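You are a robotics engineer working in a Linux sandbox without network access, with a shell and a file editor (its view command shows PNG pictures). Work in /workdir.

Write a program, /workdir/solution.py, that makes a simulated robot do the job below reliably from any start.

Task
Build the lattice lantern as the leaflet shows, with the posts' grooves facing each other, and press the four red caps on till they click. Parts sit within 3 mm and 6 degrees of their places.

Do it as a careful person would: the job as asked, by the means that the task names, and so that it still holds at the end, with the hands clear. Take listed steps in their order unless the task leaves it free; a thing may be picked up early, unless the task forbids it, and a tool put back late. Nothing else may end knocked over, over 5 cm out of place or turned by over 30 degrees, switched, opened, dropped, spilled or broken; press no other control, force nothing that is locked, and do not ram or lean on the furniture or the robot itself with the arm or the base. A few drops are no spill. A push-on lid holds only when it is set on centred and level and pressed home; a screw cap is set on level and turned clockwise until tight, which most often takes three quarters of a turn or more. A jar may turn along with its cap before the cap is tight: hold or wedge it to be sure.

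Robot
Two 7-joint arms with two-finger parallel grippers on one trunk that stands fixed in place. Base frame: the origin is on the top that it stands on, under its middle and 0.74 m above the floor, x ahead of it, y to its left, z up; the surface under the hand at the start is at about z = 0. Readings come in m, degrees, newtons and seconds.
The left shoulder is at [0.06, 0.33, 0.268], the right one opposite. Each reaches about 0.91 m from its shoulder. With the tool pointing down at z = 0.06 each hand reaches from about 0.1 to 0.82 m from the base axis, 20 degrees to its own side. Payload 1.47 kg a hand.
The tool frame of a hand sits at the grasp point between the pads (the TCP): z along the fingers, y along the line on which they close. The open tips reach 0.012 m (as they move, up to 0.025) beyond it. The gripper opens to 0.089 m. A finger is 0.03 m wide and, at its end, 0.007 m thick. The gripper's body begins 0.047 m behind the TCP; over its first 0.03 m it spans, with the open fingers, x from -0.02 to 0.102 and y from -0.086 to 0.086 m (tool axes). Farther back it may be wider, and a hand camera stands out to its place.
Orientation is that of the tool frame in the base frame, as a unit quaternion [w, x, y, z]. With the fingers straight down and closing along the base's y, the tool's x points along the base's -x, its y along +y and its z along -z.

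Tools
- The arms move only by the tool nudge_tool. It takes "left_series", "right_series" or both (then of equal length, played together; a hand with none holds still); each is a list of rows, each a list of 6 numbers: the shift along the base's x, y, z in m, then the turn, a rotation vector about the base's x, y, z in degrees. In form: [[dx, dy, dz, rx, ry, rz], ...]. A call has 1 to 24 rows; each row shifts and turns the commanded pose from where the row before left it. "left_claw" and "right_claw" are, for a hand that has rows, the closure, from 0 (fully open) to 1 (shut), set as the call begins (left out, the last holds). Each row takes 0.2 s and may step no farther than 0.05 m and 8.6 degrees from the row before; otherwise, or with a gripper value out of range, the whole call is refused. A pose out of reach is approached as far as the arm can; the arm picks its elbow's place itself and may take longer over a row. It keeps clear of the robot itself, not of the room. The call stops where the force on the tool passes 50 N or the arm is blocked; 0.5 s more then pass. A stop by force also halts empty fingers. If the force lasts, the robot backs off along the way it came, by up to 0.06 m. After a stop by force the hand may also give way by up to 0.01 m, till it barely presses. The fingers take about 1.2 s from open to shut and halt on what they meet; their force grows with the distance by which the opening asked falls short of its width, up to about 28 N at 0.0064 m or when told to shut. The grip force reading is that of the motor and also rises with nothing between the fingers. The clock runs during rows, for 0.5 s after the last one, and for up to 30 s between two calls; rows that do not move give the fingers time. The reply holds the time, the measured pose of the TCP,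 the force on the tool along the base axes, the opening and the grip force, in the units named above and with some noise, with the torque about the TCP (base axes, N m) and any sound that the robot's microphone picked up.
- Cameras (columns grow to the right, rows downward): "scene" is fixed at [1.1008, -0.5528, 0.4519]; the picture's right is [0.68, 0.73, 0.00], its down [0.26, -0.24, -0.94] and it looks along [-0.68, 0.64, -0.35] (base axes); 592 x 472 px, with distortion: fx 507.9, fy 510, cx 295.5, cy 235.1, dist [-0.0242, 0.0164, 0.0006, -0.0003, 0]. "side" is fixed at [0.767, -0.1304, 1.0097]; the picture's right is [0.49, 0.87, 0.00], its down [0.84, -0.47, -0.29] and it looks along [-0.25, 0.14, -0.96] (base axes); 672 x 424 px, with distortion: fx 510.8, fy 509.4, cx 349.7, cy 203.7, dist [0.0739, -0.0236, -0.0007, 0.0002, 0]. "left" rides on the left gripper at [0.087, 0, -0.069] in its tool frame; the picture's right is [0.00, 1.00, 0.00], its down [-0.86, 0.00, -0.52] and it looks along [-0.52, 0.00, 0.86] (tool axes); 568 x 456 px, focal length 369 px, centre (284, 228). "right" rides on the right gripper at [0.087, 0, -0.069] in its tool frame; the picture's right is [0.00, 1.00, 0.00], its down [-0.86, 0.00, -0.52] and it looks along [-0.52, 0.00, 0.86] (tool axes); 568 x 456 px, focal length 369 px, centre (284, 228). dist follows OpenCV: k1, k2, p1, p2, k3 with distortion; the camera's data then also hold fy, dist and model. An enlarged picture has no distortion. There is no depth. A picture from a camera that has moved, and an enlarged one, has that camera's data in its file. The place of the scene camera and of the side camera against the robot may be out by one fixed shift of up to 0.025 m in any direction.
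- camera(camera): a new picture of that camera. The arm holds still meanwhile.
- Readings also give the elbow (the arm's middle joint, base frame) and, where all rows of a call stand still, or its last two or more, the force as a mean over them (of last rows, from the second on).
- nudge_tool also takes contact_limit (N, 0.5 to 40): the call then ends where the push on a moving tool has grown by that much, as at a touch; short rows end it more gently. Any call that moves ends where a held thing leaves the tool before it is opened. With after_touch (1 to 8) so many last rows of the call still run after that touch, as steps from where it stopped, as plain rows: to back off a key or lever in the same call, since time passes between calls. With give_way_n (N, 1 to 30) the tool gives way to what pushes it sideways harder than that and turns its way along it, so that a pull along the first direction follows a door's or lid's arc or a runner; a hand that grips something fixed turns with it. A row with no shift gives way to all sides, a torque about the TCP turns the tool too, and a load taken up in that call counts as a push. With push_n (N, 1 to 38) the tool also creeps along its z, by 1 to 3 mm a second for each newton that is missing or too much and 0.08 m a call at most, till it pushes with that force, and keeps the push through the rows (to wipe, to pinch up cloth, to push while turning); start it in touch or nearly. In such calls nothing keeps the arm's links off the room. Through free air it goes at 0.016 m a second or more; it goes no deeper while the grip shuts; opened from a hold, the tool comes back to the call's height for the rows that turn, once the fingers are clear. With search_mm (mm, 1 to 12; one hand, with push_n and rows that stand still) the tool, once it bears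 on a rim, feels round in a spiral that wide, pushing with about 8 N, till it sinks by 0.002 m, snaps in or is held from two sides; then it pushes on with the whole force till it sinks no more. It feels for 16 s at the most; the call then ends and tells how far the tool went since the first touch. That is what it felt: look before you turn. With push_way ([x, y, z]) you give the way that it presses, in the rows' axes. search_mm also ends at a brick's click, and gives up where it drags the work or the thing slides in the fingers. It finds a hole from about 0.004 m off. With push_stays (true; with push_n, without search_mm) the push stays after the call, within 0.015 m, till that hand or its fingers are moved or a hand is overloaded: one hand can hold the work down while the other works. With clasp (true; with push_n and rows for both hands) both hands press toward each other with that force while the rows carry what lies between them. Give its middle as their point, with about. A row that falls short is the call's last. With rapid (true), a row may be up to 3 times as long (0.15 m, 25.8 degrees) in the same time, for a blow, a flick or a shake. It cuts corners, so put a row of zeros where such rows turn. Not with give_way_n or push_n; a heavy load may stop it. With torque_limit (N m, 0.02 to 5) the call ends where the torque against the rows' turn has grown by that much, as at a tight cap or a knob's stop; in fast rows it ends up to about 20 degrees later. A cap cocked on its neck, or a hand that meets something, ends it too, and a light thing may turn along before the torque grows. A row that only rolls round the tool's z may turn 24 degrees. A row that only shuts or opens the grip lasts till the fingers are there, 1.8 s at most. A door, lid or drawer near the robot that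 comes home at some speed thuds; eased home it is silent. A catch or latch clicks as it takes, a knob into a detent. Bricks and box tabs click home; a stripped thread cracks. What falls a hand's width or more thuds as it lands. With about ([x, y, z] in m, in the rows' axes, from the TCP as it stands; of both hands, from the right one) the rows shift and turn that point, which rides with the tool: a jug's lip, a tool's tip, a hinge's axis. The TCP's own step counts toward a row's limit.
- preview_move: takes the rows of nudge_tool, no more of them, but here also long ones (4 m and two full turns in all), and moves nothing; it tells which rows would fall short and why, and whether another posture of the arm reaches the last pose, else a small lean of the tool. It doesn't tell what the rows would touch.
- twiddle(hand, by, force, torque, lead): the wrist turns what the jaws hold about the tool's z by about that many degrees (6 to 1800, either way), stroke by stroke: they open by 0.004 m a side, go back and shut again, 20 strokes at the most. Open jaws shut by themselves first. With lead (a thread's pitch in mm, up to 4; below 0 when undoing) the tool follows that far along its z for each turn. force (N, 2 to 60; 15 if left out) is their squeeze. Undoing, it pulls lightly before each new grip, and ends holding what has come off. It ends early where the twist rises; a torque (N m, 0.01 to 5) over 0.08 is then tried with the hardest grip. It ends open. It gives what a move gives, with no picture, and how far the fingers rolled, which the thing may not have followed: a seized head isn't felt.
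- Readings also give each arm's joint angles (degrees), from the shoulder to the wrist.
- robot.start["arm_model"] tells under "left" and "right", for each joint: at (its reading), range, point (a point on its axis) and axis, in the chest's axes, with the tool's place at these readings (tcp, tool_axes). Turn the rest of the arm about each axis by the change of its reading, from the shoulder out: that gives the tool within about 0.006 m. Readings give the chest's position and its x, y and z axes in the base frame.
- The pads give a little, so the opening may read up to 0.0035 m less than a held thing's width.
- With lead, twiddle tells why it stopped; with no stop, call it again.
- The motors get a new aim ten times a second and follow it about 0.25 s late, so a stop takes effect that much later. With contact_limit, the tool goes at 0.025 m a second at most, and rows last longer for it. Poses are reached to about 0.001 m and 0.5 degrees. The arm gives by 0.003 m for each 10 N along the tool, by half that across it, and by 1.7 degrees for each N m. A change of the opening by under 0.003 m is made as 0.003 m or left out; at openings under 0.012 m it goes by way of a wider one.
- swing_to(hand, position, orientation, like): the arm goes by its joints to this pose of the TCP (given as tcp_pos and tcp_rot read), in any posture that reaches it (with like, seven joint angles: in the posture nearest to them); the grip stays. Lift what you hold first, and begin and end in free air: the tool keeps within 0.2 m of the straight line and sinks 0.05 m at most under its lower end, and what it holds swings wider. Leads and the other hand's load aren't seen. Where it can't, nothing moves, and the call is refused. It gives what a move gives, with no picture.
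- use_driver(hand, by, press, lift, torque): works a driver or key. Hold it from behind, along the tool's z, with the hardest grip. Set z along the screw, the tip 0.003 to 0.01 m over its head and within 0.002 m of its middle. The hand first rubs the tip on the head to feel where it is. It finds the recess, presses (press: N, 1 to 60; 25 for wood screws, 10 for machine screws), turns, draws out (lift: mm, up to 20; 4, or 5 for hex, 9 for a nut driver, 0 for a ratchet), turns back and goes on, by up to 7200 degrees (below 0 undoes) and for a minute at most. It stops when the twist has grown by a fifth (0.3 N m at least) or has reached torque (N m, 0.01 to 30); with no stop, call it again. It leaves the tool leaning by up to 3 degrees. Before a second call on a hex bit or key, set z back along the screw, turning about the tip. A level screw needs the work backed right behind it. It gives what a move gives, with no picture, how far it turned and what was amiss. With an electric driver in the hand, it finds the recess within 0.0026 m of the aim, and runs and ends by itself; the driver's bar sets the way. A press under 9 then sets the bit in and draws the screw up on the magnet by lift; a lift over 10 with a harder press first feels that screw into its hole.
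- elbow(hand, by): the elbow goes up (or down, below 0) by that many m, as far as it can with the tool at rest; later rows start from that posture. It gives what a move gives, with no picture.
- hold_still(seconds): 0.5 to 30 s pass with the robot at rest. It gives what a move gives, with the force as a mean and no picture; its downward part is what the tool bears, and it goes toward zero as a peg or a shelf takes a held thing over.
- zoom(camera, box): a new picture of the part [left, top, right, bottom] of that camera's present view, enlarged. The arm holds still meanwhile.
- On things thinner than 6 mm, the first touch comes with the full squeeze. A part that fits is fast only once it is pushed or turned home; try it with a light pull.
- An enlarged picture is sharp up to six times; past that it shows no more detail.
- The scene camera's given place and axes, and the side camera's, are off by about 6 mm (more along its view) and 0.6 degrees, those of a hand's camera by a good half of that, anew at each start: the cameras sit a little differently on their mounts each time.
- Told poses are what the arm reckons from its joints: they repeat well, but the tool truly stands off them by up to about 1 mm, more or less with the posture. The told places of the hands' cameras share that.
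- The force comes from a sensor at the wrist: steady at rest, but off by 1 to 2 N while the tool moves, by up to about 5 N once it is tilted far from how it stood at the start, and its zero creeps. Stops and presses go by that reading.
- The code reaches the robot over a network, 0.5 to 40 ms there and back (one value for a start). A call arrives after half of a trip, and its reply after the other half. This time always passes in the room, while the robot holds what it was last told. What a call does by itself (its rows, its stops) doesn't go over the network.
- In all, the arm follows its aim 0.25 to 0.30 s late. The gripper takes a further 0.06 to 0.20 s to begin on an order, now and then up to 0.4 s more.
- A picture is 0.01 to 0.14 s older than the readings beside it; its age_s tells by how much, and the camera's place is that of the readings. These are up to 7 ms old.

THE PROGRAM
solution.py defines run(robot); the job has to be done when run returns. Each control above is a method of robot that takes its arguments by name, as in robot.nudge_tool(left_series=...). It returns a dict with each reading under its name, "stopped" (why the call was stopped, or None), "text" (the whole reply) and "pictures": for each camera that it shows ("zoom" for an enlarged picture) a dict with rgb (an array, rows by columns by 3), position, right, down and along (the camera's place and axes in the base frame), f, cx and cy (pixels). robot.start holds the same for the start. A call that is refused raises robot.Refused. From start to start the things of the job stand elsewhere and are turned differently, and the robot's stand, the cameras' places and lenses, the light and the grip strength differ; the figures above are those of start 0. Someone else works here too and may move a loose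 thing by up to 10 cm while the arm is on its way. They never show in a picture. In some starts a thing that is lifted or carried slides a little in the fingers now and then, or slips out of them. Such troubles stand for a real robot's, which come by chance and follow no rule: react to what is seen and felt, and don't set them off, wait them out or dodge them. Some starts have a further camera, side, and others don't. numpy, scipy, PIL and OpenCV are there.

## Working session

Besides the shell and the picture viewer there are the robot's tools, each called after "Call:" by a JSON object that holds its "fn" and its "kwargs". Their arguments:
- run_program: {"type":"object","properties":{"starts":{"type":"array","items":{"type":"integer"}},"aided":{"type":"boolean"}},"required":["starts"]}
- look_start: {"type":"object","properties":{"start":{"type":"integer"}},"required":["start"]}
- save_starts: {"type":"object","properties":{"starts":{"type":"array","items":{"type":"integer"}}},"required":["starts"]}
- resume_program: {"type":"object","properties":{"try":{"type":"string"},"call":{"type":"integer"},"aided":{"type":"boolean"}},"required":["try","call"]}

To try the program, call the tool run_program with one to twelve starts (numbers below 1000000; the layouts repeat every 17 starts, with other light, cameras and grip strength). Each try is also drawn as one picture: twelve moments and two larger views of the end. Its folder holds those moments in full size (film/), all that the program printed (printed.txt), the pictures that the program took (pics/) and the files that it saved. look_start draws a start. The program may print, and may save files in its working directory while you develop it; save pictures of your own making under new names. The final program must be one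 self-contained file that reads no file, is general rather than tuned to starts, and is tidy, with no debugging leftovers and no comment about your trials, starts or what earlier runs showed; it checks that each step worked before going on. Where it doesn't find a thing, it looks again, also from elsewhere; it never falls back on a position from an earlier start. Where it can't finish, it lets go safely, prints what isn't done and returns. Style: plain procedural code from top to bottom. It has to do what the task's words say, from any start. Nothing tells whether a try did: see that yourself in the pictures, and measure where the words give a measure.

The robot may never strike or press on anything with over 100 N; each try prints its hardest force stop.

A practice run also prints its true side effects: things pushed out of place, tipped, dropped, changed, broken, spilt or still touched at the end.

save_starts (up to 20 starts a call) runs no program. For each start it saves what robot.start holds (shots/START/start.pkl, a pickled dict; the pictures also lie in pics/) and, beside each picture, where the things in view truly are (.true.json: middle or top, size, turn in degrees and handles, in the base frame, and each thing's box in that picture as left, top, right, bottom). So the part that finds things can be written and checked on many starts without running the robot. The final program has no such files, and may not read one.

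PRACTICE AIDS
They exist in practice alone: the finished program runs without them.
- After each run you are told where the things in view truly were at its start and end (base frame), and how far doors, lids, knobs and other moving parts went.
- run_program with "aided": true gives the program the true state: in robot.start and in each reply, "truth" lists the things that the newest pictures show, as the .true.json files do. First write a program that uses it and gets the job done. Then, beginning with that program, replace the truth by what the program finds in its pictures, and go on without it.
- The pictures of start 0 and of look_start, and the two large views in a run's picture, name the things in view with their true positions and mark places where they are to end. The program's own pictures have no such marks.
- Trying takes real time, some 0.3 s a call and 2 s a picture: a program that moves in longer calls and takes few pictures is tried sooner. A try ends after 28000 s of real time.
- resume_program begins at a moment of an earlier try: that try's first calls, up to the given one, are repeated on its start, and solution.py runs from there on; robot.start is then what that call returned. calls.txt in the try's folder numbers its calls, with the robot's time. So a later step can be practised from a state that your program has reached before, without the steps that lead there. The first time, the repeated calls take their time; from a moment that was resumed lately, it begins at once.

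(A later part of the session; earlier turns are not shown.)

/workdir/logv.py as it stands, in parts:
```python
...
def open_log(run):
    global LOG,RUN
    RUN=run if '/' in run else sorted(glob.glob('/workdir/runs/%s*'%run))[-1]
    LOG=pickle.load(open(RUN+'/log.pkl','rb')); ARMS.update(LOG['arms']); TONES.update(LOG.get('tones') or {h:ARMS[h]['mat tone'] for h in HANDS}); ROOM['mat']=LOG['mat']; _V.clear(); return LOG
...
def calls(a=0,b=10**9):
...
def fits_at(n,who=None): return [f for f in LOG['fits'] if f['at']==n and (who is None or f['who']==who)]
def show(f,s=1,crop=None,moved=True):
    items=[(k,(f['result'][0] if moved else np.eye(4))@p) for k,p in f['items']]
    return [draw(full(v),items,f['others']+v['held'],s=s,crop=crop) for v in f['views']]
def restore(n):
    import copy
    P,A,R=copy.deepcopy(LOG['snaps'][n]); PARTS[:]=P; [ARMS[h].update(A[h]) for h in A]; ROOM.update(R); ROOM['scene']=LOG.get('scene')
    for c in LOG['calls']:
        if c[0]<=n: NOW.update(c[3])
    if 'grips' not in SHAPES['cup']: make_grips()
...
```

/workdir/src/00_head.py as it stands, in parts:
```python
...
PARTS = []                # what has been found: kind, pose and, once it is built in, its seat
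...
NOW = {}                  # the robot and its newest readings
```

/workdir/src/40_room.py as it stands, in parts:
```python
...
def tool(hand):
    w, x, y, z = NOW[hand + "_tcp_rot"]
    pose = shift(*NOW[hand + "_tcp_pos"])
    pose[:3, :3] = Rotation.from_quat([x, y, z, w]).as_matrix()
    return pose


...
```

```bash
cd /workdir && awk '/FETCH rail/{f=1} /FETCH frame/{f=0} f' runs/021_start46/dbg.txt | grep -v "checkpoint\|scores\|scene\|last look" | cut -c1-250 | tail -90
```

```text
[849 1178s] FETCH rail left seat 1 cost 18.9501 hold (24.0 10.0 24.0|0.00 -127.28 127.28) open 0.044
[856 1184s] measured rail (329.6 -170.1 7.2|80.69 66.36 89.90) -> (328.3 -169.5 9.8|71.24 66.36 77.35) 
[856 1184s] SETBACK the rail lies otherwise than it seemed
[856 1184s] DRAG left (338.2 -169.0 41.2|-130.49 123.99 0.00) [0. 0. 0.] [-26.   0.   0.] 5.9011
[860 1215s] touched [  0.3  -0.1   3.8  83.1 -78.9  11.6]
[861 1216s] leg [  23.2    0.7    3.9  162.     4.1 -150.4] [2.7, 0.2, 6.4]
[872 1232s] measured rail (302.3 -169.5 9.8|71.24 66.36 77.35) -> (307.8 -120.1 6.6|68.99 69.93 70.74) 
[872 1232s] DRAG left (330.8 -119.6 34.5|120.59 -117.79 -15.51) [  0. -40.   0.] [ -2. -40.   0.] 6.0994
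[878 1258s] touched [  -0.8    0.1   -2.3   -7.2 -114.4   41. ]
[879 1260s] leg [  -2.1   40.1   -1.4   36.5  298.3 -210.2] [0.5, 2.0, 5.9]
[880 1261s] leg [  -1.7   40.5   -1.4  276.5  381.4 -242.1] [1.8, 1.8, 5.7]
[891 1277s] measured rail (305.8 -160.1 6.6|68.99 69.93 70.74) -> (307.2 -130.1 6.5|69.08 69.87 70.38) 
[891 1277s] FETCH rail left seat 1 cost 17.2897 hold (24.0 -10.0 20.6|-90.00 0.00 0.00) open 0.034
[902 1294s] measured rail (307.2 -130.1 6.5|69.08 69.87 70.38) -> (306.2 -130.2 6.4|68.71 70.88 69.23) 
[910 1304s] gripped 0.0199 off [-0.6  0.3 -0.5 -0.1  0.2 -0.2] [0.0, -0.2, 0.4]
[912 1307s] DELIVER rail seat 1 rise 0.012 q [ -4.  20.  30. 129. -73. 111.  62.]
[923 1324s] lantern ('(-0.1 -0.1 0.6|0.00 -0.00 0.01)', 0.88) ('(-0.1 -0.1 0.6|0.00 -0.00 0.03)', 0.88)
[923 1324s]   host post (-0.5 -0.2 -0.2|-0.05 -0.02 -0.26) 0.9466 total (0.1 0.2 -0.5|-0.31 0.16 -0.32) 
[923 1324s]   host post (0.5 1.3 0.3|-0.00 0.06 -0.17) 0.9426 total (0.9 2.0 -0.3|-0.24 0.18 -0.68) 
[923 1324s] seat rail sights [24.3 28.1 25.2] moved [ 0.5  1.1 -0.4] 1.0661 base 
[927 1327s] hold rail ('(0.1 -0.0 1.7|0.42 -0.98 0.10)', 1.54, 0.75) ('(0.2 0.0 1.8|0.48 -1.26 0.10)', 1.47, 0.8) (0.0 0.0 0.1|0.13 -0.28 0.02) 0.77 
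[933 1336s] feel (0, 0) off [-0.2 -0.5  0.  -0.2  0.3 -0.1] sunk 0.6082 force [ 0.1 -0.1  0.1] [10. -3.  0.]
[940 1344s] feel (0, 1) off [-0.1  0.3  0.3 -0.2  0.3  0.4] sunk 0.8373 force [ 0.  -0.2  1.5] [  8. -12.  -2.]
[947 1352s] feel (0, -1) off [ 0.4  0.3  0.7 -0.  -0.3 -0. ] sunk 1.11 force [-0.1 -0.1  1.5] [  7. -12.   0.]
[954 1360s] feel (1, 0) off [ 0.4  0.1 -0.3  0.1 -0.5  0.1] sunk 0.2221 force [ 0.  -0.1  0.7] [11. -3. -3.]
[961 1367s] feel (-1, 0) off [ 0.5 -0.2  0.2 -0.2  0.2 -0. ] sunk 0.8712 force [-0.4  0.2  2. ] [  7. -13.   5.]
[963 1370s] SETBACK the rail did not go in
[964 1371s] DELIVER rail seat 1 rise 0.012 q [ -3.  19.  30. 130. -74. 111.  62.]
[972 1378s] lantern ('(-0.0 0.1 -0.1|-0.00 0.00 0.14)', 0.94) ('(-0.0 0.1 -0.1|-0.00 0.00 0.15)', 0.93)
[972 1378s]   host post (-0.0 0.0 -0.1|0.08 0.08 -0.23) 0.9515 total (0.1 0.2 -0.6|-0.23 0.24 -0.55) 
[972 1378s]   host post (0.0 -1.0 -0.3|-0.06 0.07 0.29) 0.9416 total (1.0 1.1 -0.6|-0.30 0.25 -0.39) 
[972 1378s] seat rail sights [24.3 26.7 25.1] moved [ 0.5  0.6 -0.6] 0.4872 base 
[976 1381s] hold rail ('(0.1 0.1 -0.5|-0.20 -0.11 -0.04)', 1.55, 0.75) ('(0.3 -0.1 -1.5|-0.06 1.68 -0.20)', 1.5, 0.83) (-0.0 -0.0 -0.0|-0.20 0.03 -0.00) 0.7475 
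[982 1390s] feel (0, 0) off [-0.4  0.5  0.1 -0.1 -0.2  0. ] sunk 0.1589 force [0.  0.2 0.4] [10. -2.  0.]
[989 1397s] feel (1, 1) off [-0.  -0.9  0.3  0.1  0.  -0. ] sunk 0.5402 force [-0.1  0.3  1.7] [  8. -13.   1.]
[996 1404s] feel (-1, -1) off [-0.7 -0.1 -0.7 -0.3 -0.3 -0. ] sunk -0.1442 force [ 0.  -0.3  1. ] [ 6. -8. -2.]
[1003 1412s] feel (1, -1) off [ 0.1 -0.7  0.4  0.2 -0.1 -0. ] sunk -0.0342 force [-0.6  0.   1.4] [  8. -10.   8.]
[1010 1419s] feel (-1, 1) off [ 0.4  0.5 -0.1  0.2 -0.1  0.4] sunk -0.3106 force [-0.3 -0.3  0.7] [10.  0.  4.]
[1012 1422s] SETBACK the rail did not go in
[1013 1423s] DELIVER rail seat 1 rise 0.012 q [ -4.  19.  30. 131. -74. 110.  62.]
[1021 1430s] lantern ('(-0.3 0.1 -0.1|-0.00 0.00 0.09)', 0.93) ('(-0.3 0.1 -0.1|-0.00 0.00 0.09)', 0.93)
[1021 1430s]   host post (0.3 0.3 0.0|0.00 0.06 -0.06) 0.931 total (0.4 0.6 -0.6|-0.23 0.30 -0.61) 
[1021 1430s]   host post (0.0 -0.2 0.0|0.01 0.07 0.22) 0.9556 total (1.0 0.8 -0.6|-0.30 0.31 -0.16) 
[1021 1430s] seat rail sights [24.2 26.8 25.2] moved [ 0.7  0.7 -0.6] 0.1543 base 
[1025 1433s] hold rail ('(-0.2 -0.0 0.2|0.27 0.06 0.01)', 1.49, 0.68) ('(-0.2 -0.7 1.2|-1.55 -2.15 0.11)', 1.48, 0.79) (-0.0 0.0 -0.0|0.14 0.02 -0.01) 0.695 
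[1031 1442s] feel (0, 0) off [ 0.2  0.5 -0.5  0.1  0.2 -0.4] sunk 0.4849 force [-0.2  0.2  2.5] [ -1. -20.   1.]
[1038 1450s] feel (0, 2) off [ 0.1  0.  -0.4 -0.2  0.3  0.1] sunk 0.0253 force [-0.1 -0.1  1.3] [  7. -10.   1.]
[1045 1457s] feel (0, -2) off [-0.2 -0.6 -0.1 -0.2  0.2  0.1] sunk 0.1581 force [-0.4  0.3  1.5] [  3. -12.   3.]
[1052 1465s] feel (2, 0) off [-0.1  0.6  0.5 -0.2  0.2  0.1] sunk 0.457 force [-0.2  0.1  1.1] [  4. -11.   1.]
[1059 1473s] feel (-2, 0) off [ 0.1 -0.5 -0.2 -0.2 -0.3  0.1] sunk 0.0933 force [0.1 0.2 0.3] [ 8. -3.  0.]
[1061 1475s] SETBACK the rail did not go in
[1062 1476s] DELIVER rail seat 1 rise 0.012 q [ -4.  19.  30. 131. -74. 110.  62.]
[1070 1483s] lantern ('(0.1 -0.2 0.1|0.00 0.00 -0.08)', 0.93) ('(0.2 -0.2 0.1|0.00 0.00 -0.08)', 0.93)
[1070 1483s]   host post (-0.2 -0.0 -0.0|-0.23 -0.10 0.12) 0.9653 total (0.2 0.5 -0.6|-0.45 0.20 -0.49) 
[1070 1483s]   host post (-0.0 0.1 -0.0|0.06 0.04 -0.38) 0.9043 total (0.9 0.9 -0.6|-0.24 0.35 -0.54) 
[1070 1483s] seat rail sights [24.4 26.8 25. ] moved [ 0.6  0.7 -0.6] 0.1929 base 
[1074 1486s] hold rail ('(0.1 0.1 0.0|-0.17 -0.01 -0.04)', 1.48, 0.68) ('(0.3 -0.1 -0.3|-0.14 2.64 -0.24)', 1.44, 0.76) (-0.0 -0.0 -0.0|-0.07 -0.04 -0.00) 0.6683 
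[1080 1495s] feel (0, 0) off [ 0.5  0.3  0.3  0.1 -0.   0.1] sunk 0.4963 force [-0.2  0.2  1.2] [  8. -10.  -4.]
[1087 1503s] feel (0, 1) off [ 0.1 -0.3 -0.4  0.1 -0.4  0.1] sunk 0.1959 force [-0.6  0.1  1.9] [ 12. -13.   1.]
[1094 1511s] feel (0, -1) off [-0.4  0.7  0.1  0.2  0.  -0.3] sunk -0.255 force [-0.1  0.2  0.7] [5. 0. 2.]
[1101 1518s] feel (1, 0) off [ 0.7  0.   0.3  0.2  0.2 -0.3] sunk 0.2379 force [-0.2 -0.1  1.6] [  5. -14.  -1.]
[1108 1526s] feel (-1, 0) off [-0.   0.5  0.5  0.3  0.3  0.3] sunk 0.3699 force [-0.3  0.2  2.5] [  8. -17.   0.]
[1110 1528s] SETBACK the rail did not go in
[1111 1530s] DELIVER rail seat 1 rise 0.012 q [ -4.  19.  30. 131. -74. 110.  62.]
[1119 1537s] lantern ('(0.0 -0.1 -0.0|0.00 0.00 0.01)', 0.92) ('(0.0 -0.1 -0.0|0.00 0.00 0.01)', 0.91)
[1119 1537s]   host post (-0.1 -0.1 -0.0|0.09 0.06 0.13) 0.9406 total (0.1 0.4 -0.6|-0.37 0.26 -0.36) 
[1119 1537s]   host post (0.0 -0.1 -0.1|-0.04 -0.04 0.15) 0.9412 total (1.0 0.8 -0.8|-0.28 0.31 -0.39) 
[1119 1537s] seat rail sights [24.2 26.7 25.1] moved [ 0.5  0.6 -0.7] 0.1916 base 
[1123 1540s] hold rail ('(0.1 -0.1 -0.0|0.20 -0.34 0.11)', 1.58, 0.77) ('(0.1 -0.1 -0.1|0.46 -0.30 0.11)', 1.48, 0.79) (-0.0 0.0 -0.0|0.11 0.01 -0.00) 0.775 
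[1129 1549s] feel (0, 0) off [-0.1 -0.3  0.4  0.2  0.1 -0. ] sunk 0.3874 force [ 0.1 -0.1  1.6] [  7. -11.   5.]
[1136 1556s] feel (1, 1) off [ 0.2 -0.1  0.8 -0.1  0.1 -0. ] sunk 0.1122 force [-0.4  0.3  1.5] [  6. -11.   4.]
[1143 1564s] feel (-1, -1) off [ 0.1 -0.2  0.3 -0.1 -0.2 -0. ] sunk 0.4907 force [-0.6  0.2  1.6] [  5. -13.   4.]
[1150 1571s] feel (1, -1) off [ 0.2  0.5  0.2  0.1  0.2 -0. ] sunk 0.0808 force [0.  0.2 0.5] [ 8. -2. -1.]
[1157 1579s] feel (-1, 1) off [-1.  -0.3 -0.2  0.2 -0.1 -0. ] sunk 0.4269 force [ 0.1 -0.4  1.5] [  5. -12.   4.]
[1159 1581s] SETBACK the rail did not go in
[1160 1582s] LAY DOWN (507.0 371.9 18.4|41.77 -100.84 -100.84) 0.0
[1165 1597s] hold rail ('(1.1 -0.1 0.4|0.57 -1.28 -0.27)', 1.83, 0.91) ('(1.1 -0.1 0.4|0.97 -1.26 -0.23)', 1.7, 0.9) (0.0 0.0 -0.0|0.26 0.01 0.03) 0.9062 
[1169 1607s] FETCH rail left seat 1 cost 15.4852 hold (0.0 10.0 20.6|0.00 -127.28 127.28) open 0.044
[1178 1619s] measured rail (507.0 371.9 18.4|41.77 -100.84 -100.84) -> (506.3 372.0 19.6|41.43 -100.86 -101.28) 
[1186 1630s] gripped 0.0199 off [ 0.   0.4  0.4  0.  -0.1  0.1] [-0.4, -0.6, 0.3]
[1188 1633s] DELIVER rail seat 1 rise 0.012 q [  -5.   23.   30.  125.  -76.  112. -120.]
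[1198 1645s] lantern ('(-0.9 -0.8 -0.1|0.00 0.00 -0.37)', 0.86) ('(-1.0 -0.8 -0.1|0.00 0.00 -0.37)', 0.87)
[1198 1645s]   host post (-0.1 0.8 0.6|0.12 0.14 0.39) 0.9408 total (-0.0 1.3 -0.1|-0.24 0.40 0.03) 
[1198 1645s]   host post (-0.1 -0.1 -0.2|0.06 -0.13 0.62) 0.9536 total (0.9 0.7 -1.0|-0.22 0.18 0.24) 
[1198 1645s] seat rail sights [22.3 27.5 25.6] moved [ 0.4  1.  -0.5] -0.3451 base 
[1202 1648s] hold rail ('(-0.1 -0.0 0.6|-0.04 -0.42 -0.35)', 1.67, 0.81) ('(-0.2 -0.0 1.1|0.37 -0.94 -0.28)', 1.61, 0.86) (-0.1 0.0 0.1|-0.09 -0.05 -0.02) 0.7967 
[1208 1658s] feel (0, 0) off [ 0.4 -0.3  0.7  0.2  0.1 -0.5] sunk 6.4647 force [ 0.4 -0.1  0.2] [10. -2. -3.]
[1210 1660s] push 5 short 0.1037 force [ 0.2 -0.2  0.2]
[1220 1670s] lantern ('(-0.2 -0.1 0.8|-0.00 0.00 -0.11)', 0.75) ('(-0.2 -0.1 0.8|-0.00 0.00 -0.11)', 0.72)
[1221 1670s] seated rail [ 1.   0.5 -0.6] 1.5866 [(1.69, 0.88, 0), (1.49, 0.88, 0.2), (0.58, 0.29, 0.05)] 
```

```bash
cd /workdir && awk '/FETCH cap/{f=1} /FETCH roof/{f=0} f' runs/021_start41/dbg.txt | grep -v "checkpoint\|scene\|host\|lantern (\|seat cap\|push \|stage\|scores" | cut -c1-200 | head -90
```

```text
[1123 1625s] FETCH cap left seat 2 cost 13.2825 hold (-18.0 0.0 17.0|0.00 90.00 0.00) open 0.0444
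[1132 1657s] measured cap (572.7 254.1 24.0|-36.23 -88.40 -34.01) -> (572.1 254.4 25.1|-35.18 -89.97 -35.65) 
[1137 1662s] last look 1.482 0.9355
[1140 1667s] gripped 0.0201 off [ 0.1 -0.1  0.1  0.4  0.2  0.1] [-0.4, 1.2, 0.5]
[1142 1670s] DELIVER cap seat 2 rise 0.004 q [-11.  34.   0.  99. -77. 103. 135.]
[1158 1689s] hold cap ('(-1.0 0.1 1.1|-0.01 -0.59 -0.20)', 1.7, 0.8) ('(-1.1 0.1 1.2|0.04 -0.59 -0.03)', 1.58, 0.8) (-0.0 0.0 0.0|0.00 -0.02 0.10) 0.8039 
[1164 1699s] feel (0, 0) off [ 0.7 -0.2  0.5  0.1 -0.1  0. ] sunk 6.7909 force [-0.1 -0.1  0. ] [ -8.   7. -24.]
[1177 1711s] seated cap [1.2 1.1 1.3] 0.1697 [(1.59, 0.67, 0), (1.55, 0.68, 0.05), (1.4, 0.68, 0.2)] 
[1187 1736s] SOUND heard snap
[1188 1737s] pressed cap right by 0.8689 proud 0.436 [ 0.  -1.8  3. ] 1
[1189 1739s] FETCH cap left seat 3 cost 13.4244 hold (-17.7 0.0 22.1|0.00 105.00 0.00) open 0.0444
[1197 1760s] measured cap (629.6 267.2 19.9|49.68 -68.79 59.00) -> (626.7 254.4 11.0|4.06 -6.50 0.14) 
[1197 1760s] SETBACK the cap lies otherwise than it seemed
[1197 1760s] FETCH cap left seat 0 cost 11.2861 hold (10.0 -0.0 28.0|46.59 -173.87 -0.00) open 0.0444
[1204 1785s] measured cap (626.7 254.4 11.0|4.08 -6.48 -0.23) -> (626.9 253.6 15.0|7.96 -10.09 0.33) 
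[1209 1790s] last look 1.2749 0.6279
[1212 1795s] gripped 0.0308 off [-0.   0.9 -0.5 -0.   0.1  0.1] [-0.5, 1.5, 1.2]
[1214 1798s] SETBACK the fingers did not close on the cap as they should
[1214 1798s] FETCH cap left seat 0 cost 11.0273 hold (10.0 0.0 25.0|-0.00 -180.00 -0.00) open 0.0444
[1222 1835s] measured cap (626.9 253.6 15.0|4.31 -12.37 38.28) -> (628.1 250.1 14.4|-3.35 -21.28 38.71) 
[1222 1835s] SETBACK the cap lies otherwise than it seemed
[1222 1835s] FETCH cap left seat 0 cost 11.3632 hold (12.1 -0.0 27.7|178.46 -0.00 -23.49) open 0.0444
[1230 1870s] measured cap (628.1 250.1 14.4|1.96 -21.07 10.52) -> (626.1 249.7 16.7|-0.05 -22.13 10.63) 
[1235 1875s] last look 0.3371 0.3974
[1238 1880s] gripped 0.0281 off [ 0.2 -0.   0.2 -0.1  0.1 -0. ] [-1.0, 1.4, 0.5]
[1240 1884s] SETBACK the fingers did not close on the cap as they should
[1240 1884s] FETCH cap left seat 0 cost 11.4674 hold (14.0 0.0 23.9|173.87 -0.00 -46.59) open 0.0444
[1248 1920s] measured cap (626.1 249.7 16.7|1.01 -22.08 5.19) -> (621.8 241.5 15.5|-38.16 39.46 38.63) 
[1248 1920s] SETBACK the cap lies otherwise than it seemed
[1248 1920s] FETCH cap left seat 0 cost 12.9169 hold (-16.9 0.0 24.0|0.00 120.00 0.00) open 0.0444
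[1255 1940s] measured cap (621.8 241.5 15.5|-53.34 -33.94 -105.25) -> (628.0 237.3 24.9|-74.56 73.54 76.12) 
[1255 1940s] SETBACK the cap lies otherwise than it seemed
[1255 1940s] FETCH cap left seat 3 cost 13.7043 hold (-18.0 0.0 17.0|0.00 90.00 0.00) open 0.0444
[1262 1960s] measured cap (628.0 237.3 24.9|-67.14 -75.40 -62.57) -> (628.1 237.5 24.9|-71.50 -70.45 -56.70) 
[1267 1964s] last look 1.5297 0.9341
[1270 1969s] gripped 0.0201 off [ 0.1 -0.4 -0.   0.  -0.   0. ] [-0.6, 1.8, 1.0]
[1272 1972s] DELIVER cap seat 3 rise 0.002 q [-15.  18.   0. 123. -78.  99. 143.]
[1286 1989s] hold cap ('(-0.8 -0.2 0.6|0.01 -0.39 -1.03)', 1.58, 0.75) ('(-0.5 0.1 1.2|0.02 -3.65 -0.10)', 1.55, 0.85) (-0.0 -0.0 0.0|-0.01 -0.08 -0.22) 0.7843 
[1292 2000s] feel (0, 0) off [ 0.5 -0.5 -0.4 -0.3  0.  -0. ] sunk 6.0342 force [0.  0.1 0.4] [  4.   0. -17.]
[1305 2011s] seated cap [1.1 1.1 1.9] 0.7224 [(1.57, 0.72, 0), (1.52, 0.72, 0.05), (1.25, 0.57, 0.2)] 
[1313 2030s] SOUND heard snap
[1315 2035s] pressed cap right by 1.2188 proud 0.7259 [-0.1 -2.4  3. ] 1
[1316 2037s] FETCH cap right seat 1 cost 15.2601 hold (-18.0 0.0 17.0|0.00 90.00 0.00) open 0.0444
[1325 2053s] measured cap (595.6 -170.6 21.9|109.86 -19.70 121.46) -> (596.5 -172.0 23.6|-125.27 33.86 -120.99) 
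[1325 2053s] SETBACK the cap lies otherwise than it seemed
[1325 2053s] FETCH cap right seat 1 cost 15.9766 hold (-18.0 0.0 17.0|0.00 90.00 0.00) open 0.0444
[1332 2065s] measured cap (596.5 -172.0 23.6|124.58 -14.45 116.22) -> (596.9 -172.3 23.9|129.81 -30.32 120.63) 
[1337 2070s] last look 1.4401 0.9355
[1340 2075s] gripped 0.0201 off [ 0.1 -1.   0.4 -0.2  0.1 -0.2] [1.5, -1.5, 0.1]
[1342 2078s] DELIVER cap seat 1 rise 0.004 q [  51.    4.  -60.  145.   97.   89. -147.]
[1357 2094s] hold cap ('(0.3 0.1 -0.5|-0.04 0.75 1.12)', 1.59, 0.81) ('(2.2 -0.0 -2.3|0.02 2.00 0.67)', 1.51, 0.85) (1.1 -0.2 -1.0|0.03 0.66 -0.53) 0.8529 
[1363 2104s] feel (0, 0) off [0.5 0.1 0.1 0.3 0.4 0.3] sunk 6.0201 force [ 0.   0.  -0.1] [-6. -1. 13.]
[1376 2116s] seated cap [ 0.9 -0.1  1.6] 0.3472 [(1.7, 0.8, 0), (1.64, 0.79, 0.05), (1.48, 0.77, 0.2)] 
[1384 2134s] SOUND heard snap
[1386 2139s] pressed cap right by 0.4247 proud 1.2179 [ 0.1 -1.8  2.7] 1
[1387 2141s] FETCH cap right seat 0 cost 17.5467 hold (18.0 -0.0 17.0|127.28 -0.00 -127.28) open 0.0444
[1399 2160s] measured cap (529.3 92.5 22.9|-78.28 -66.68 -74.41) -> (528.6 92.1 24.9|-74.92 65.30 50.30) 
[1404 2164s] last look 0.9421 0.9528
[1407 2169s] gripped 0.0201 off [-0.7 -0.1 -0.   0.2  0.   0.2] [1.2, -1.3, 0.3]
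[1409 2172s] DELIVER cap seat 0 rise 0.004 q [ 47.  -9. -60. 153.  75.  90.  32.]
[1423 2186s] hold cap ('(0.3 0.0 0.5|-0.01 -0.02 -0.33)', 1.33, 0.85) ('(0.3 0.0 0.5|-0.03 -0.04 -0.37)', 1.21, 0.85) (0.0 0.0 -0.0|-0.01 -0.02 -0.04) 0.8548 
[1429 2197s] feel (0, 0) off [-0.  -0.5  0.2 -0.1  0.  -0.2] sunk 6.3011 force [-0.1  0.2 -0.2] [-15.  -2.   9.]
[1442 2208s] seated cap [ 0.3 -0.8  1. ] 1.5242 [(1.44, 0.84, 0), (1.4, 0.86, 0.05), (1.22, 0.83, 0.2)] 
[1450 2228s] SOUND heard snap
[1452 2234s] pressed cap left by -0.8051 proud 1.7739 [0.  1.5 3.2] 1
```

```bash
cd /workdir && awk '/FETCH cap/{f=1} /FETCH roof/{f=0} f' runs/021_start43/dbg.txt | grep -v "checkpoint\|scene\|lantern (\|push \|stage\|scores\|last look" | cut -c1-220 | awk '/SETBACK the cap (did|met)/{c++} {a[NR]=$0; if(c==1&&!s)s=NR} END{for(i=(s>16?s-16:1);i<s+62;i++)print a[i]}'
```

```text
[1204 1813s] LAY DOWN (423.4 -163.4 22.2|127.28 0.00 127.28) 0.002
[1207 1824s] REFUSED swing_to a move was refused: it found no way there; nothing moved
[1207 1824s] REFUSED swing_to a move was refused: it found no way there; nothing moved
[1212 1828s] hold cap ('(0.1 0.2 1.0|-0.07 1.05 0.05)', 1.84, 0.9) ('(0.0 0.3 1.1|0.15 0.86 0.26)', 1.7, 0.88) (-0.2 0.0 0.1|0.03 0.40 0.05) 0.8734 
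[1216 1837s] FETCH cap right seat 1 cost 14.0913 hold (-18.0 0.0 17.0|0.00 90.00 0.00) open 0.0444
[1226 1852s] measured cap (423.4 -163.4 22.2|-127.28 0.00 -127.28) -> (425.6 -161.0 24.5|131.71 0.27 121.49) 
[1234 1862s] gripped 0.0204 off [ 0.1 -0.4 -0.5 -0.  -0.1  0.1] [0.1, 1.4, 0.2]
[1236 1865s] DELIVER cap seat 1 rise 0.004 q [  61.   21.  -60.  133.  104.  102. -142.]
[1247 1878s]   host post (0.0 0.0 0.0|0.00 0.00 0.00) 0.0 total (2.1 -1.3 0.1|0.45 0.63 0.19) 
[1247 1878s] seat cap sights [4.4 2.  0. ] moved [ 2.1 -1.3  0.1] 0.1885 base 
[1251 1880s] hold cap ('(1.0 -0.2 -0.2|0.03 0.64 -0.33)', 1.68, 0.86) ('(1.7 -0.1 -0.9|-0.02 1.12 -0.06)', 1.52, 0.82) (0.4 0.0 -0.4|-0.01 0.29 0.15) 0.8529 
[1257 1889s] feel (0, 0) off [ 0.  -0.6 -0.9  0.  -0.1 -0.4] sunk -2.9179 force [ 0.5  0.3 -2.1] [-15.   1.  49.]
[1264 1896s] feel (0, 1) off [-0.7 -0.4 -0.8 -0.1 -0.1 -0.3] sunk -2.8079 force [ 0.6 -0.1 -2.2] [-11.   1.  49.]
[1271 1903s] feel (0, -1) off [ 0.   0.1 -0.7 -0.4  0.4 -0.2] sunk -2.7827 force [ 0.5 -0.5 -2.2] [-12.   1.  49.]
[1278 1910s] feel (1, 0) off [-0.3  0.5 -0.6  0.2  0.   0.2] sunk -2.5812 force [ 0.   0.1 -1.5] [-13.   1.  47.]
[1285 1916s] feel (-1, 0) off [ 0.3  0.4 -0.8  0.2 -0.  -0.3] sunk -2.7998 force [-0.2 -0.4  0.7] [-18.   1.  50.]
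[1287 1918s] SETBACK the cap did not go in
[1288 1919s] DELIVER cap seat 1 rise 0.006 q [  62.   22.  -60.  132.  103.  102. -142.]
[1296 1927s]   host post (0.0 0.0 0.0|0.00 0.00 0.00) 0.0 total (2.1 -1.3 0.1|0.45 0.63 0.19) 
[1296 1927s] seat cap sights [4.4 2.2 0. ] moved [ 2.1 -1.3  0.1] 0.1885 base 
[1300 1929s] hold cap ('(0.2 -0.0 -0.1|0.01 -0.22 -0.11)', 1.64, 0.82) ('(0.3 -0.0 -0.2|0.01 -0.16 -0.10)', 1.52, 0.82) (0.1 0.0 -0.1|0.00 0.03 -0.00) 0.8235 
[1306 1938s] feel (0, 0) off [-0.2 -0.5 -2.   0.4  0.1 -0.1] sunk -4.1079 force [-0.1  0.2  0.1] [-14.   1.  48.]
[1313 1945s] feel (1, 1) off [-0.4 -0.4 -1.7  0.   0.2 -0.1] sunk -3.8064 force [ 0.3 -0.1 -4.3] [-17.   1.  41.]
[1320 1952s] feel (-1, -1) off [-0.3  0.1 -1.6 -0.3 -0.   0. ] sunk -3.6236 force [-0.1  0.   0.4] [-12.   0.  47.]
[1327 1959s] feel (1, -1) off [-0.4 -0.4 -1.8  0.2 -0.1 -0. ] sunk -3.7391 force [-0.1  0.1 -3.2] [-12.   0.  46.]
[1334 1966s] feel (-1, 1) off [ 0.5 -0.3 -1.8 -0.3  0.2  0. ] sunk -3.8232 force [-0.8 -0.4 -3.4] [-11.  -1.  44.]
[1336 1968s] SETBACK the cap did not go in
[1337 1969s] DELIVER cap seat 1 rise 0.006 q [  62.   22.  -60.  132.  104.  102. -142.]
[1345 1977s]   host post (0.0 0.0 0.0|0.00 0.00 0.00) 0.0 total (2.1 -1.3 0.1|0.45 0.62 0.19) 
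[1345 1977s] seat cap sights [4.4 2.4 0. ] moved [ 2.1 -1.3  0.1] 0.1886 base 
[1349 1979s] hold cap ('(0.2 0.0 -0.0|-0.00 -0.33 0.18)', 1.6, 0.77) ('(0.3 0.0 -0.1|-0.00 -0.29 0.28)', 1.51, 0.8) (0.1 0.0 -0.0|0.00 0.01 0.06) 0.7714 
[1353 1986s] SETBACK the cap met something above its seat
[1354 1987s] DELIVER cap seat 1 rise 0.006 q [  62.   22.  -60.  133.  104.  102. -142.]
[1362 1994s]   host post (0.0 0.0 0.0|0.00 0.00 0.00) 0.0 total (2.1 -1.3 0.1|0.45 0.62 0.19) 
[1362 1994s] seat cap sights [4.4 2.  0. ] moved [ 2.1 -1.3  0.1] 0.1886 base 
[1366 1997s] hold cap ('(0.0 0.0 -0.0|-0.00 -0.04 0.04)', 1.63, 0.81) ('(0.0 0.0 -0.0|-0.01 -0.04 0.05)', 1.51, 0.81) (0.0 0.0 -0.0|-0.00 0.00 0.01) 0.8056 
[1370 2003s] SETBACK the cap met something above its seat
[1371 2004s] DELIVER cap seat 1 rise 0.006 q [  62.   23.  -60.  133.  104.  103. -142.]
[1379 2011s]   host post (0.0 0.0 0.0|0.00 0.00 0.00) 0.0 total (2.1 -1.3 0.1|0.45 0.62 0.19) 
[1379 2011s] seat cap sights [4.5 2.4 0. ] moved [ 2.1 -1.3  0.1] 0.1886 base 
[1383 2014s] hold cap ('(-0.0 -0.0 0.0|-0.00 -0.07 -0.05)', 1.6, 0.77) ('(-0.0 -0.0 0.1|-0.01 -0.09 -0.07)', 1.48, 0.77) (0.0 0.0 -0.0|-0.01 -0.00 -0.00) 0.7778 
[1387 2021s] SETBACK the cap met something above its seat
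[1388 2022s] LAY DOWN (372.5 196.9 22.2|0.00 -90.00 -0.00) 0.0
[1394 2039s] hold cap ('(-0.0 0.0 0.0|-0.01 0.06 0.08)', 1.76, 0.86) ('(-0.0 -0.0 0.0|-0.06 0.06 0.09)', 1.64, 0.86) (-0.0 -0.0 0.0|-0.01 0.00 0.01) 0.8571 
[1398 2048s] FETCH cap right seat 1 cost 14.3358 hold (-18.0 0.0 17.0|0.00 90.00 0.00) open 0.0444
[1406 2058s] measured cap (372.5 196.9 22.2|-0.00 -90.00 -0.00) -> (373.3 199.2 24.9|6.48 -94.27 -5.19) 
[1414 2067s] gripped 0.0201 off [ 0.2  0.2 -0.6 -0.2  0.  -0. ] [0.2, 1.8, -0.6]
[1416 2070s] DELIVER cap seat 1 rise 0.004 q [  62.   22.  -60.  133.  104.  102. -142.]
[1427 2084s]   host post (0.0 0.0 0.0|0.00 0.00 0.00) 0.0 total (2.1 -1.3 0.1|0.45 0.62 0.19) 
[1427 2084s] seat cap sights [4.4 2.  0. ] moved [ 2.1 -1.3  0.1] 0.1886 base 
[1431 2087s] hold cap ('(0.8 -0.1 -0.1|0.03 0.34 -0.22)', 1.66, 0.83) ('(1.3 -0.1 -0.5|0.06 0.63 -0.20)', 1.56, 0.85) (0.2 0.0 -0.2|0.01 0.15 0.03) 0.8235 
[1437 2095s] feel (0, 0) off [ 0.1  0.4 -2.4 -0.1  0.3 -0.1] sunk -4.4386 force [-0.1 -0.2  0.1] [-8. -1. 45.]
[1444 2102s] feel (0, 1) off [-0.   0.2 -2.4 -0.1 -0.   0.2] sunk -4.427 force [ 0.1 -0.1  0. ] [-5.  0. 45.]
[1451 2110s] feel (0, -1) off [-0.1 -0.3 -2.3  0.2 -0.3 -0. ] sunk -4.3535 force [-0.4  0.1  0.3] [-10.   0.  47.]
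[1456 2115s] SETBACK the cap met something above its seat
[1457 2116s] DELIVER cap seat 1 rise 0.006 q [  62.   22.  -60.  133.  104.  102. -142.]
[1465 2123s]   host post (0.0 0.0 0.0|0.00 0.00 0.00) 0.0 total (2.1 -1.3 0.1|0.45 0.62 0.19) 
[1465 2123s] seat cap sights [4.5 2.  0. ] moved [ 2.1 -1.3  0.1] 0.1887 base 
[1469 2126s] hold cap ('(0.3 -0.0 -0.1|-0.00 -0.04 0.05)', 1.65, 0.82) ('(0.4 -0.0 -0.2|-0.01 0.02 0.07)', 1.53, 0.82) (0.1 0.0 -0.1|-0.00 0.04 0.01) 0.8235 
[1475 2134s] feel (0, 0) off [-0.6 -0.5 -2.2 -0.1  0.3 -0.1] sunk -4.2701 force [0.2 0.  0.2] [-9.  0. 44.]
[1482 2142s] feel (1, 1) off [ 0.2  0.  -2.3  0.2 -0.1  0.3] sunk -4.225 force [-0.5  0.3 -0.2] [-7.  0. 40.]
[1489 2149s] feel (-1, -1) off [ 0.3 -0.2 -2.3 -0.1 -0.1  0.3] sunk -4.2581 force [-0.2  0.   0.1] [-5. -1. 42.]
[1496 2158s] feel (1, -1) off [-0.1 -0.3 -0.1  0.1  0.1  0.1] sunk 5.2595 force [0.1 0.  1.6] [-4. -1. 46.]
[1509 2169s] seated cap [ 1.5 -2.   2.4] 0.1502 [(1.69, 0.76, 0), (1.63, 0.75, 0.05), (1.44, 0.72, 0.2)] 
[1519 2194s] SOUND heard snap
[1520 2195s] pressed cap left by 0.3398 proud 2.1048 [0.  0.  0.5] 1
```

```bash
cd /workdir && cat > /tmp/a.py <<'E'
exec(open('/workdir/logv.py').read())
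open_log('021_start43'); calls(1252,1259); calls(1432,1439); calls(1490,1499)
restore(max(k for k in LOG['snaps'] if k<=1457))
for c in LOG['calls']:
    if c[0]==1437: NOW.update(c[3])
print(tool('right').round(3)); print([(p['kind'],p.get('seat'),(p['pose'][:3,3]*1e3).round(1).tolist()) for p in PARTS if p['kind'] in('cap','post','frame','base')])
ims=[]
for n in (1427,1431):
  for f in fits_at(n):
    print(n,f['who'],len(f['views']),f['result'][1])
f=[f for f in fits_at(1431,'measure_hold')][-1]; ims+=show(f)
f=[f for f in fits_at(1427,'measure_lantern')][0]; ims+=show(f)
ims=[cv2.resize(i,(600,480)) for i in ims]
cv2.imwrite('v/a.png',np.vstack([np.hstack(ims[:2]),np.hstack(ims[2:4])]))
E
python /tmp/a.py; cat off.py | head -30
```

```text
1252 nudge r 10 rows sum [0.6, 1.2, -48.4, -0.9, 0.2, 0.5] contact_limit=4 -> [482.5, -49.2, 201.5] F[2.7, 1.6, 1.1] M[-0.18, 0.0, 0.44] w20.4 
1253 nudge r 3 rows sum [-0.6, 0.6, -4.4, -0.1, 0.1, 0.0] contact_limit=4 -> [481.8, -48.1, 197.2] F[2.9, 1.6, 0.8] M[-0.13, 0.0, 0.45] w20.4 
1254 nudge r 2 rows sum [0.1, -0.5, -2.1, -0.1, 0.1, 0.0] contact_limit=4 -> [482.0, -48.0, 196.0] F[2.3, 1.5, 3.8] M[-0.12, 0.02, 0.41] w20.4 
1255 nudge r 2 rows sum [0.0, 0.0, 0.0, 0.0, 0.0, 0.0] -> [481.9, -48.0, 196.0] F[2.4, 1.5, 3.7] M[-0.14, 0.01, 0.43] w20.4 
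1256 nudge r 15 rows sum [0.0, -0.6, -8.9, 0.0, -0.1, -0.4] contact_limit=3 -> [482.4, -47.7, 196.0] F[2.7, 2.0, 1.7] M[-0.14, 0.01, 0.45] w20.4 ose now lies on the row's line, as far along as the tool got
1257 nudge r 2 rows sum [0.0, 0.0, 0.0, 0.0, 0.0, 0.0] -> [482.4, -47.7, 196.0] F[2.9, 1.8, 1.6] M[-0.15, 0.01, 0.49] w20.4 
1258 nudge r 2 rows sum [0.0, 0.0, 6.0, 0.0, 0.0, 0.0] -> [482.7, -48.5, 201.9] F[2.8, 2.2, 0.5] M[-0.08, 0.0, 0.44] w20.4 
1259 nudge r 1 rows sum [0.4, -0.1, -0.8, -0.2, 0.0, -0.4] contact_limit=4 -> [482.6, -48.9, 201.0] F[2.8, 1.6, 0.6] M[-0.1, 0.0, 0.44] w20.4 
1432 nudge r 10 rows sum [-0.5, 0.5, -48.4, -0.4, 0.2, 0.1] contact_limit=4 -> [480.8, -47.0, 199.7] F[3.0, 2.2, 1.1] M[-0.19, 0.0, 0.47] w20.1 
1433 nudge r 2 rows sum [0.4, -0.6, -3.9, -0.2, -0.1, 0.2] contact_limit=4 -> [481.6, -48.0, 196.2] F[2.6, 2.4, 1.5] M[-0.06, 0.01, 0.44] w20.1 
1434 nudge r 2 rows sum [-0.4, 0.4, -2.4, 0.2, 0.1, 0.1] contact_limit=4 -> [481.1, -48.1, 196.2] F[2.9, 2.2, 1.5] M[-0.06, -0.01, 0.41] w20.1 ose now lies on the row's line, as far along as the tool got
1435 nudge r 2 rows sum [0.0, 0.0, 0.0, 0.0, 0.0, 0.0] -> [481.1, -48.0, 196.2] F[2.9, 2.5, 1.0] M[-0.08, -0.01, 0.42] w20.1 
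1436 nudge r 18 rows sum [0.1, 0.4, -10.4, -0.1, 0.3, -0.1] contact_limit=3 -> [481.3, -47.9, 196.2] F[2.8, 2.3, 1.2] M[-0.05, 0.0, 0.44] w20.1 ose now lies on the row's line, as far along as the tool got
1437 nudge r 2 rows sum [0.0, 0.0, 0.0, 0.0, 0.0, 0.0] -> [481.3, -47.9, 196.2] F[2.8, 2.3, 1.1] M[-0.08, -0.01, 0.45] w20.1 
1438 nudge r 2 rows sum [0.0, 0.0, 6.0, 0.0, 0.0, 0.0] -> [481.4, -47.9, 201.7] F[3.0, 2.3, 0.4] M[-0.07, -0.01, 0.47] w20.1 
1439 nudge r 1 rows sum [1.0, 0.3, -1.9, -0.1, 0.2, -0.3] contact_limit=4 -> [482.0, -47.1, 200.5] F[2.9, 2.2, 0.2] M[-0.05, -0.01, 0.45] w20.1 
1490 nudge r 2 rows sum [0.0, 0.0, 6.0, 0.0, 0.0, 0.0] -> [478.8, -46.9, 202.1] F[2.9, 2.4, 0.5] M[-0.09, 0.0, 0.45] w20.1 
1491 nudge r 1 rows sum [0.4, -2.7, -2.2, -0.1, -0.1, 0.3] contact_limit=4 -> [479.2, -49.4, 199.7] F[2.8, 2.4, 0.2] M[-0.05, -0.01, 0.43] w20.1 
1492 nudge r 2 rows sum [0.0, -0.2, -3.8, -0.0, -0.0, -0.2] contact_limit=4 -> [479.5, -50.3, 196.1] F[2.2, 2.4, 0.9] M[-0.12, -0.01, 0.36] w20.1 
1493 nudge r 2 rows sum [-0.3, 0.7, -2.2, 0.2, 0.1, 0.2] contact_limit=4 -> [479.4, -49.3, 194.0] F[3.1, 1.9, 1.5] M[-0.05, -0.01, 0.41] w20.1 
1494 nudge r 2 rows sum [0.0, 0.0, 0.0, 0.0, 0.0, 0.0] -> [479.3, -49.3, 194.0] F[3.2, 1.9, 1.6] M[-0.09, -0.02, 0.42] w20.1 
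1495 nudge r 14 rows sum [-0.1, -0.3, -8.1, 0.1, 0.1, 0.1] contact_limit=3 -> [479.2, -49.5, 186.6] F[3.1, 1.8, 3.0] M[-0.01, -0.02, 0.44] w20.1 
1496 nudge r 2 rows sum [0.0, 0.0, 0.0, 0.0, 0.0, 0.0] -> [479.3, -49.6, 186.6] F[3.3, 1.9, 3.2] M[-0.04, -0.01, 0.46] w20.1 
1497 nudge r 1 rows sum [-0.1, 0.0, 0.3, -0.2, 0.0, -0.2] contact_limit=5 -> [479.3, -49.6, 186.6] F[3.3, 1.9, 3.1] M[-0.02, -0.02, 0.45] w20.1 
1498 nudge r 2 rows sum [0.0, 0.0, 0.0, 0.0, 0.0, 0.0] -> [479.3, -49.5, 186.6] F[3.1, 1.7, 3.1] M[-0.02, -0.02, 0.42] w20.1 
1499 nudge r 1 rows sum [0.0, 0.0, 0.5, 0.0, 0.0, 0.0] -> [479.3, -49.5, 186.6] F[3.0, 1.8, 3.1] M[-0.02, -0.02, 0.4] w20.1 
[[-0.01  1.   -0.    0.48]
 [ 0.02  0.    1.   -0.05]
 [ 1.    0.01 -0.02  0.2 ]
 [ 0.    0.    0.    1.  ]]
[('frame', 0, [426.6, 23.3, 153.6]), ('base', None, [426.2, 23.2, 8.7]), ('post', 2, [480.4, 77.1, 35.1]), ('post', 1, [480.4, -31.1, 35.6]), ('post', 3, [371.3, 77.2, 34.8]), ('post', 0, [371.9, -30.7, 35.5]), ('cap', 2, [479.6, 78.3, 162.5]), ('cap', None, [373.3, 199.2, 24.9]), ('cap', 3, [371.6, 78.8, 161.9]), ('cap', 0, [371.1, -29.2, 162.8])]
1427 measure_lantern 2 0.8709677419354839
1427 measure_lantern 2 0.736
1427 measure_seat 2 0.0
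1431 snap_lantern 1 0.75
1431 scored_fits 2 0.8285714285714286
1431 scored_fits 2 0.8529411764705882
1431 scored_fits 2 0.6274509803921569
1431 scored_fits 2 0.2413793103448276
1431 scored_fits 2 0.7441860465116279
1431 scored_fits 2 0.4069767441860465
1431 scored_fits 2 0.5588235294117647
1431 scored_fits 2 0.7297297297297297
1431 scored_fits 2 0.7619047619047619
1431 scored_fits 2 0.4
1431 scored_fits 2 0.25
1431 measure_hold 2 0.8235294117647058
# offline helpers: exec the sources, load logs
import glob,pickle,time,sys
for f in sorted(glob.glob('/workdir/src/*.py')): exec(compile(open(f).read(),f,'exec'))
np.set_printoptions(precision=2,suppress=True,linewidth=200)
make_shapes(); DEBUG=[]
def tool_of(r,h):
    q=r[h+'_tcp_rot']; T=shift(*r[h+'_tcp_pos']); T[:3,:3]=Rotation.from_quat([*q[1:],q[0]]).as_matrix(); return T
def log_views(run):
    out=[]
    for n,k,r in pickle.load(open(run+'/log.pkl','rb')):
        if n in('zoom','camera') and k['camera'] in HANDS:
            h=k['camera']; c=r['pictures']['zoom' if n=='zoom' else h]
            P=shift(*c['position']); P[:3,:3]=Rotation.from_matrix(np.array([c['right'],c['down'],c['along']]).T).as_matrix()
            im=c['rgb'].astype(np.float32); clear=np.ones(im.shape[:2],np.float32)
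            out.append(dict(held=[],hand=h,pose=P,told=P.copy(),f=c['f'],centre=np.array([c['cx'],c['cy']])-0.5,image=im,clear=clear,tool=tool_of(r,h),width=r[h+'_width'],truth=r.get('truth'),r=r,zoom=n=='zoom'))
    for h in HANDS:
        t=np.concatenate([tones(v['image'])[::4,::4].reshape(-1,3) for v in out if v['hand']==h] or [np.zeros((1,3))])
        ARMS.setdefault(h,{})['mat tone']=np.median(t[greenish(t)],axis=0)
    return out
def draw(view,items,others=[],s=2,crop=None,col=(0,255,255)):
    im=cv2.resize(view['image'][...,::-1].astype(np.uint8),None,fx=s,fy=s,interpolation=cv2.INTER_CUBIC)
    allp=[]
    for it in items:
        p,px,nr,ol,_=visible_edges(view,[it],[o for o in others+items if o is not it])
        for q,o in zip(px,ol):
            u=((q+.5)*s-.5); cv2.circle(im,(int(round(u[0]*16)),int(round(u[1]*16))),8,col if o else (255,128,0),-1,cv2.LINE_AA,4)
        allp.append(px)
    if crop and len(np.concatenate(allp)):
        px=np.concatenate(allp); a=np.maximum((px.min(0)-crop)*s,0).astype(int); b=((px.max(0)+crop)*s).astype(int); im=im[a[1]:b[1],a[0]:b[0]]
    return im
```

View /workdir/v/a.png

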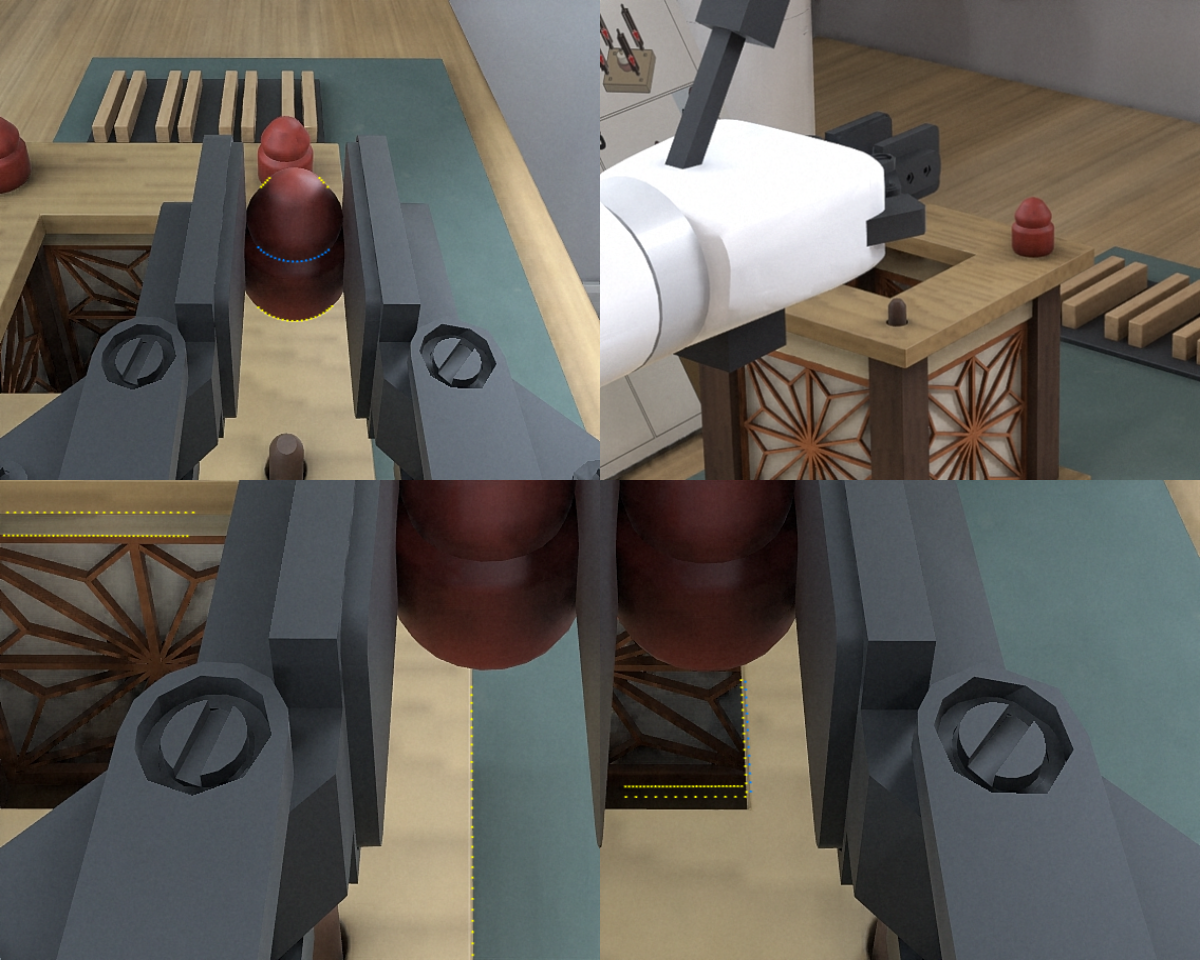

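```bash
cd /workdir && grep "^\[1197 \|^\[1204 \|^\[1222 \|^\[1262" runs/021_start41/dbg.txt | cut -c1-250; cat > /tmp/a.py <<'E'
exec(open('/workdir/logv.py').read())
open_log('021_start41')
ims=[]
for n in (1197,1204,1262):
    fs=fits_at(n); f=max(fs,key=lambda f:f['result'][1]); ims+=show(f)
ims=[cv2.resize(i,(450,360)) for i in ims]
cv2.imwrite('v/a.png',np.vstack([np.hstack(ims[0::2]),np.hstack(ims[1::2])]))
E
python /tmp/a.py
```

```text
[1197 1760s]    scores cap [(1.22, 0.1), (1.2, 0), (1.05, 0), (0.76, 0), (1.21, 0.1), (1.18, 0.2), (1.11, 0.1)]
[1197 1760s] measured cap (629.6 267.2 19.9|49.68 -68.79 59.00) -> (626.7 254.4 11.0|4.06 -6.50 0.14) 
[1197 1760s] SETBACK the cap lies otherwise than it seemed
[1197 1760s] -- checkpoint
[1197 1760s] FETCH cap left seat 0 cost 11.2861 hold (10.0 -0.0 28.0|46.59 -173.87 -0.00) open 0.0444
[1204 1785s]    scores cap [(0.99, 0), (0.91, 0), (0.84, 0.1), (0.7, 0), (1.21, 0.2), (1.03, 0.1), (1.01, 0.1)]
[1204 1785s] measured cap (626.7 254.4 11.0|4.08 -6.48 -0.23) -> (626.9 253.6 15.0|7.96 -10.09 0.33) 
[1222 1835s]    scores cap [(1.22, 0), (1.16, 0), (1.07, 0.1), (0.91, 0), (1.15, 0.1), (1.04, 0.1), (0.99, 0.2)]
[1222 1835s] measured cap (626.9 253.6 15.0|4.31 -12.37 38.28) -> (628.1 250.1 14.4|-3.35 -21.28 38.71) 
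[1222 1835s] SETBACK the cap lies otherwise than it seemed
[1222 1835s] -- checkpoint
[1222 1835s] FETCH cap left seat 0 cost 11.3632 hold (12.1 -0.0 27.7|178.46 -0.00 -23.49) open 0.0444
[1262 1960s]    scores cap [(1.88, 0), (1.88, 0), (1.29, 0.1), (1.24, 0), (1.14, 0.2)]
[1262 1960s] measured cap (628.0 237.3 24.9|-67.14 -75.40 -62.57) -> (628.1 237.5 24.9|-71.50 -70.45 -56.70) 
```

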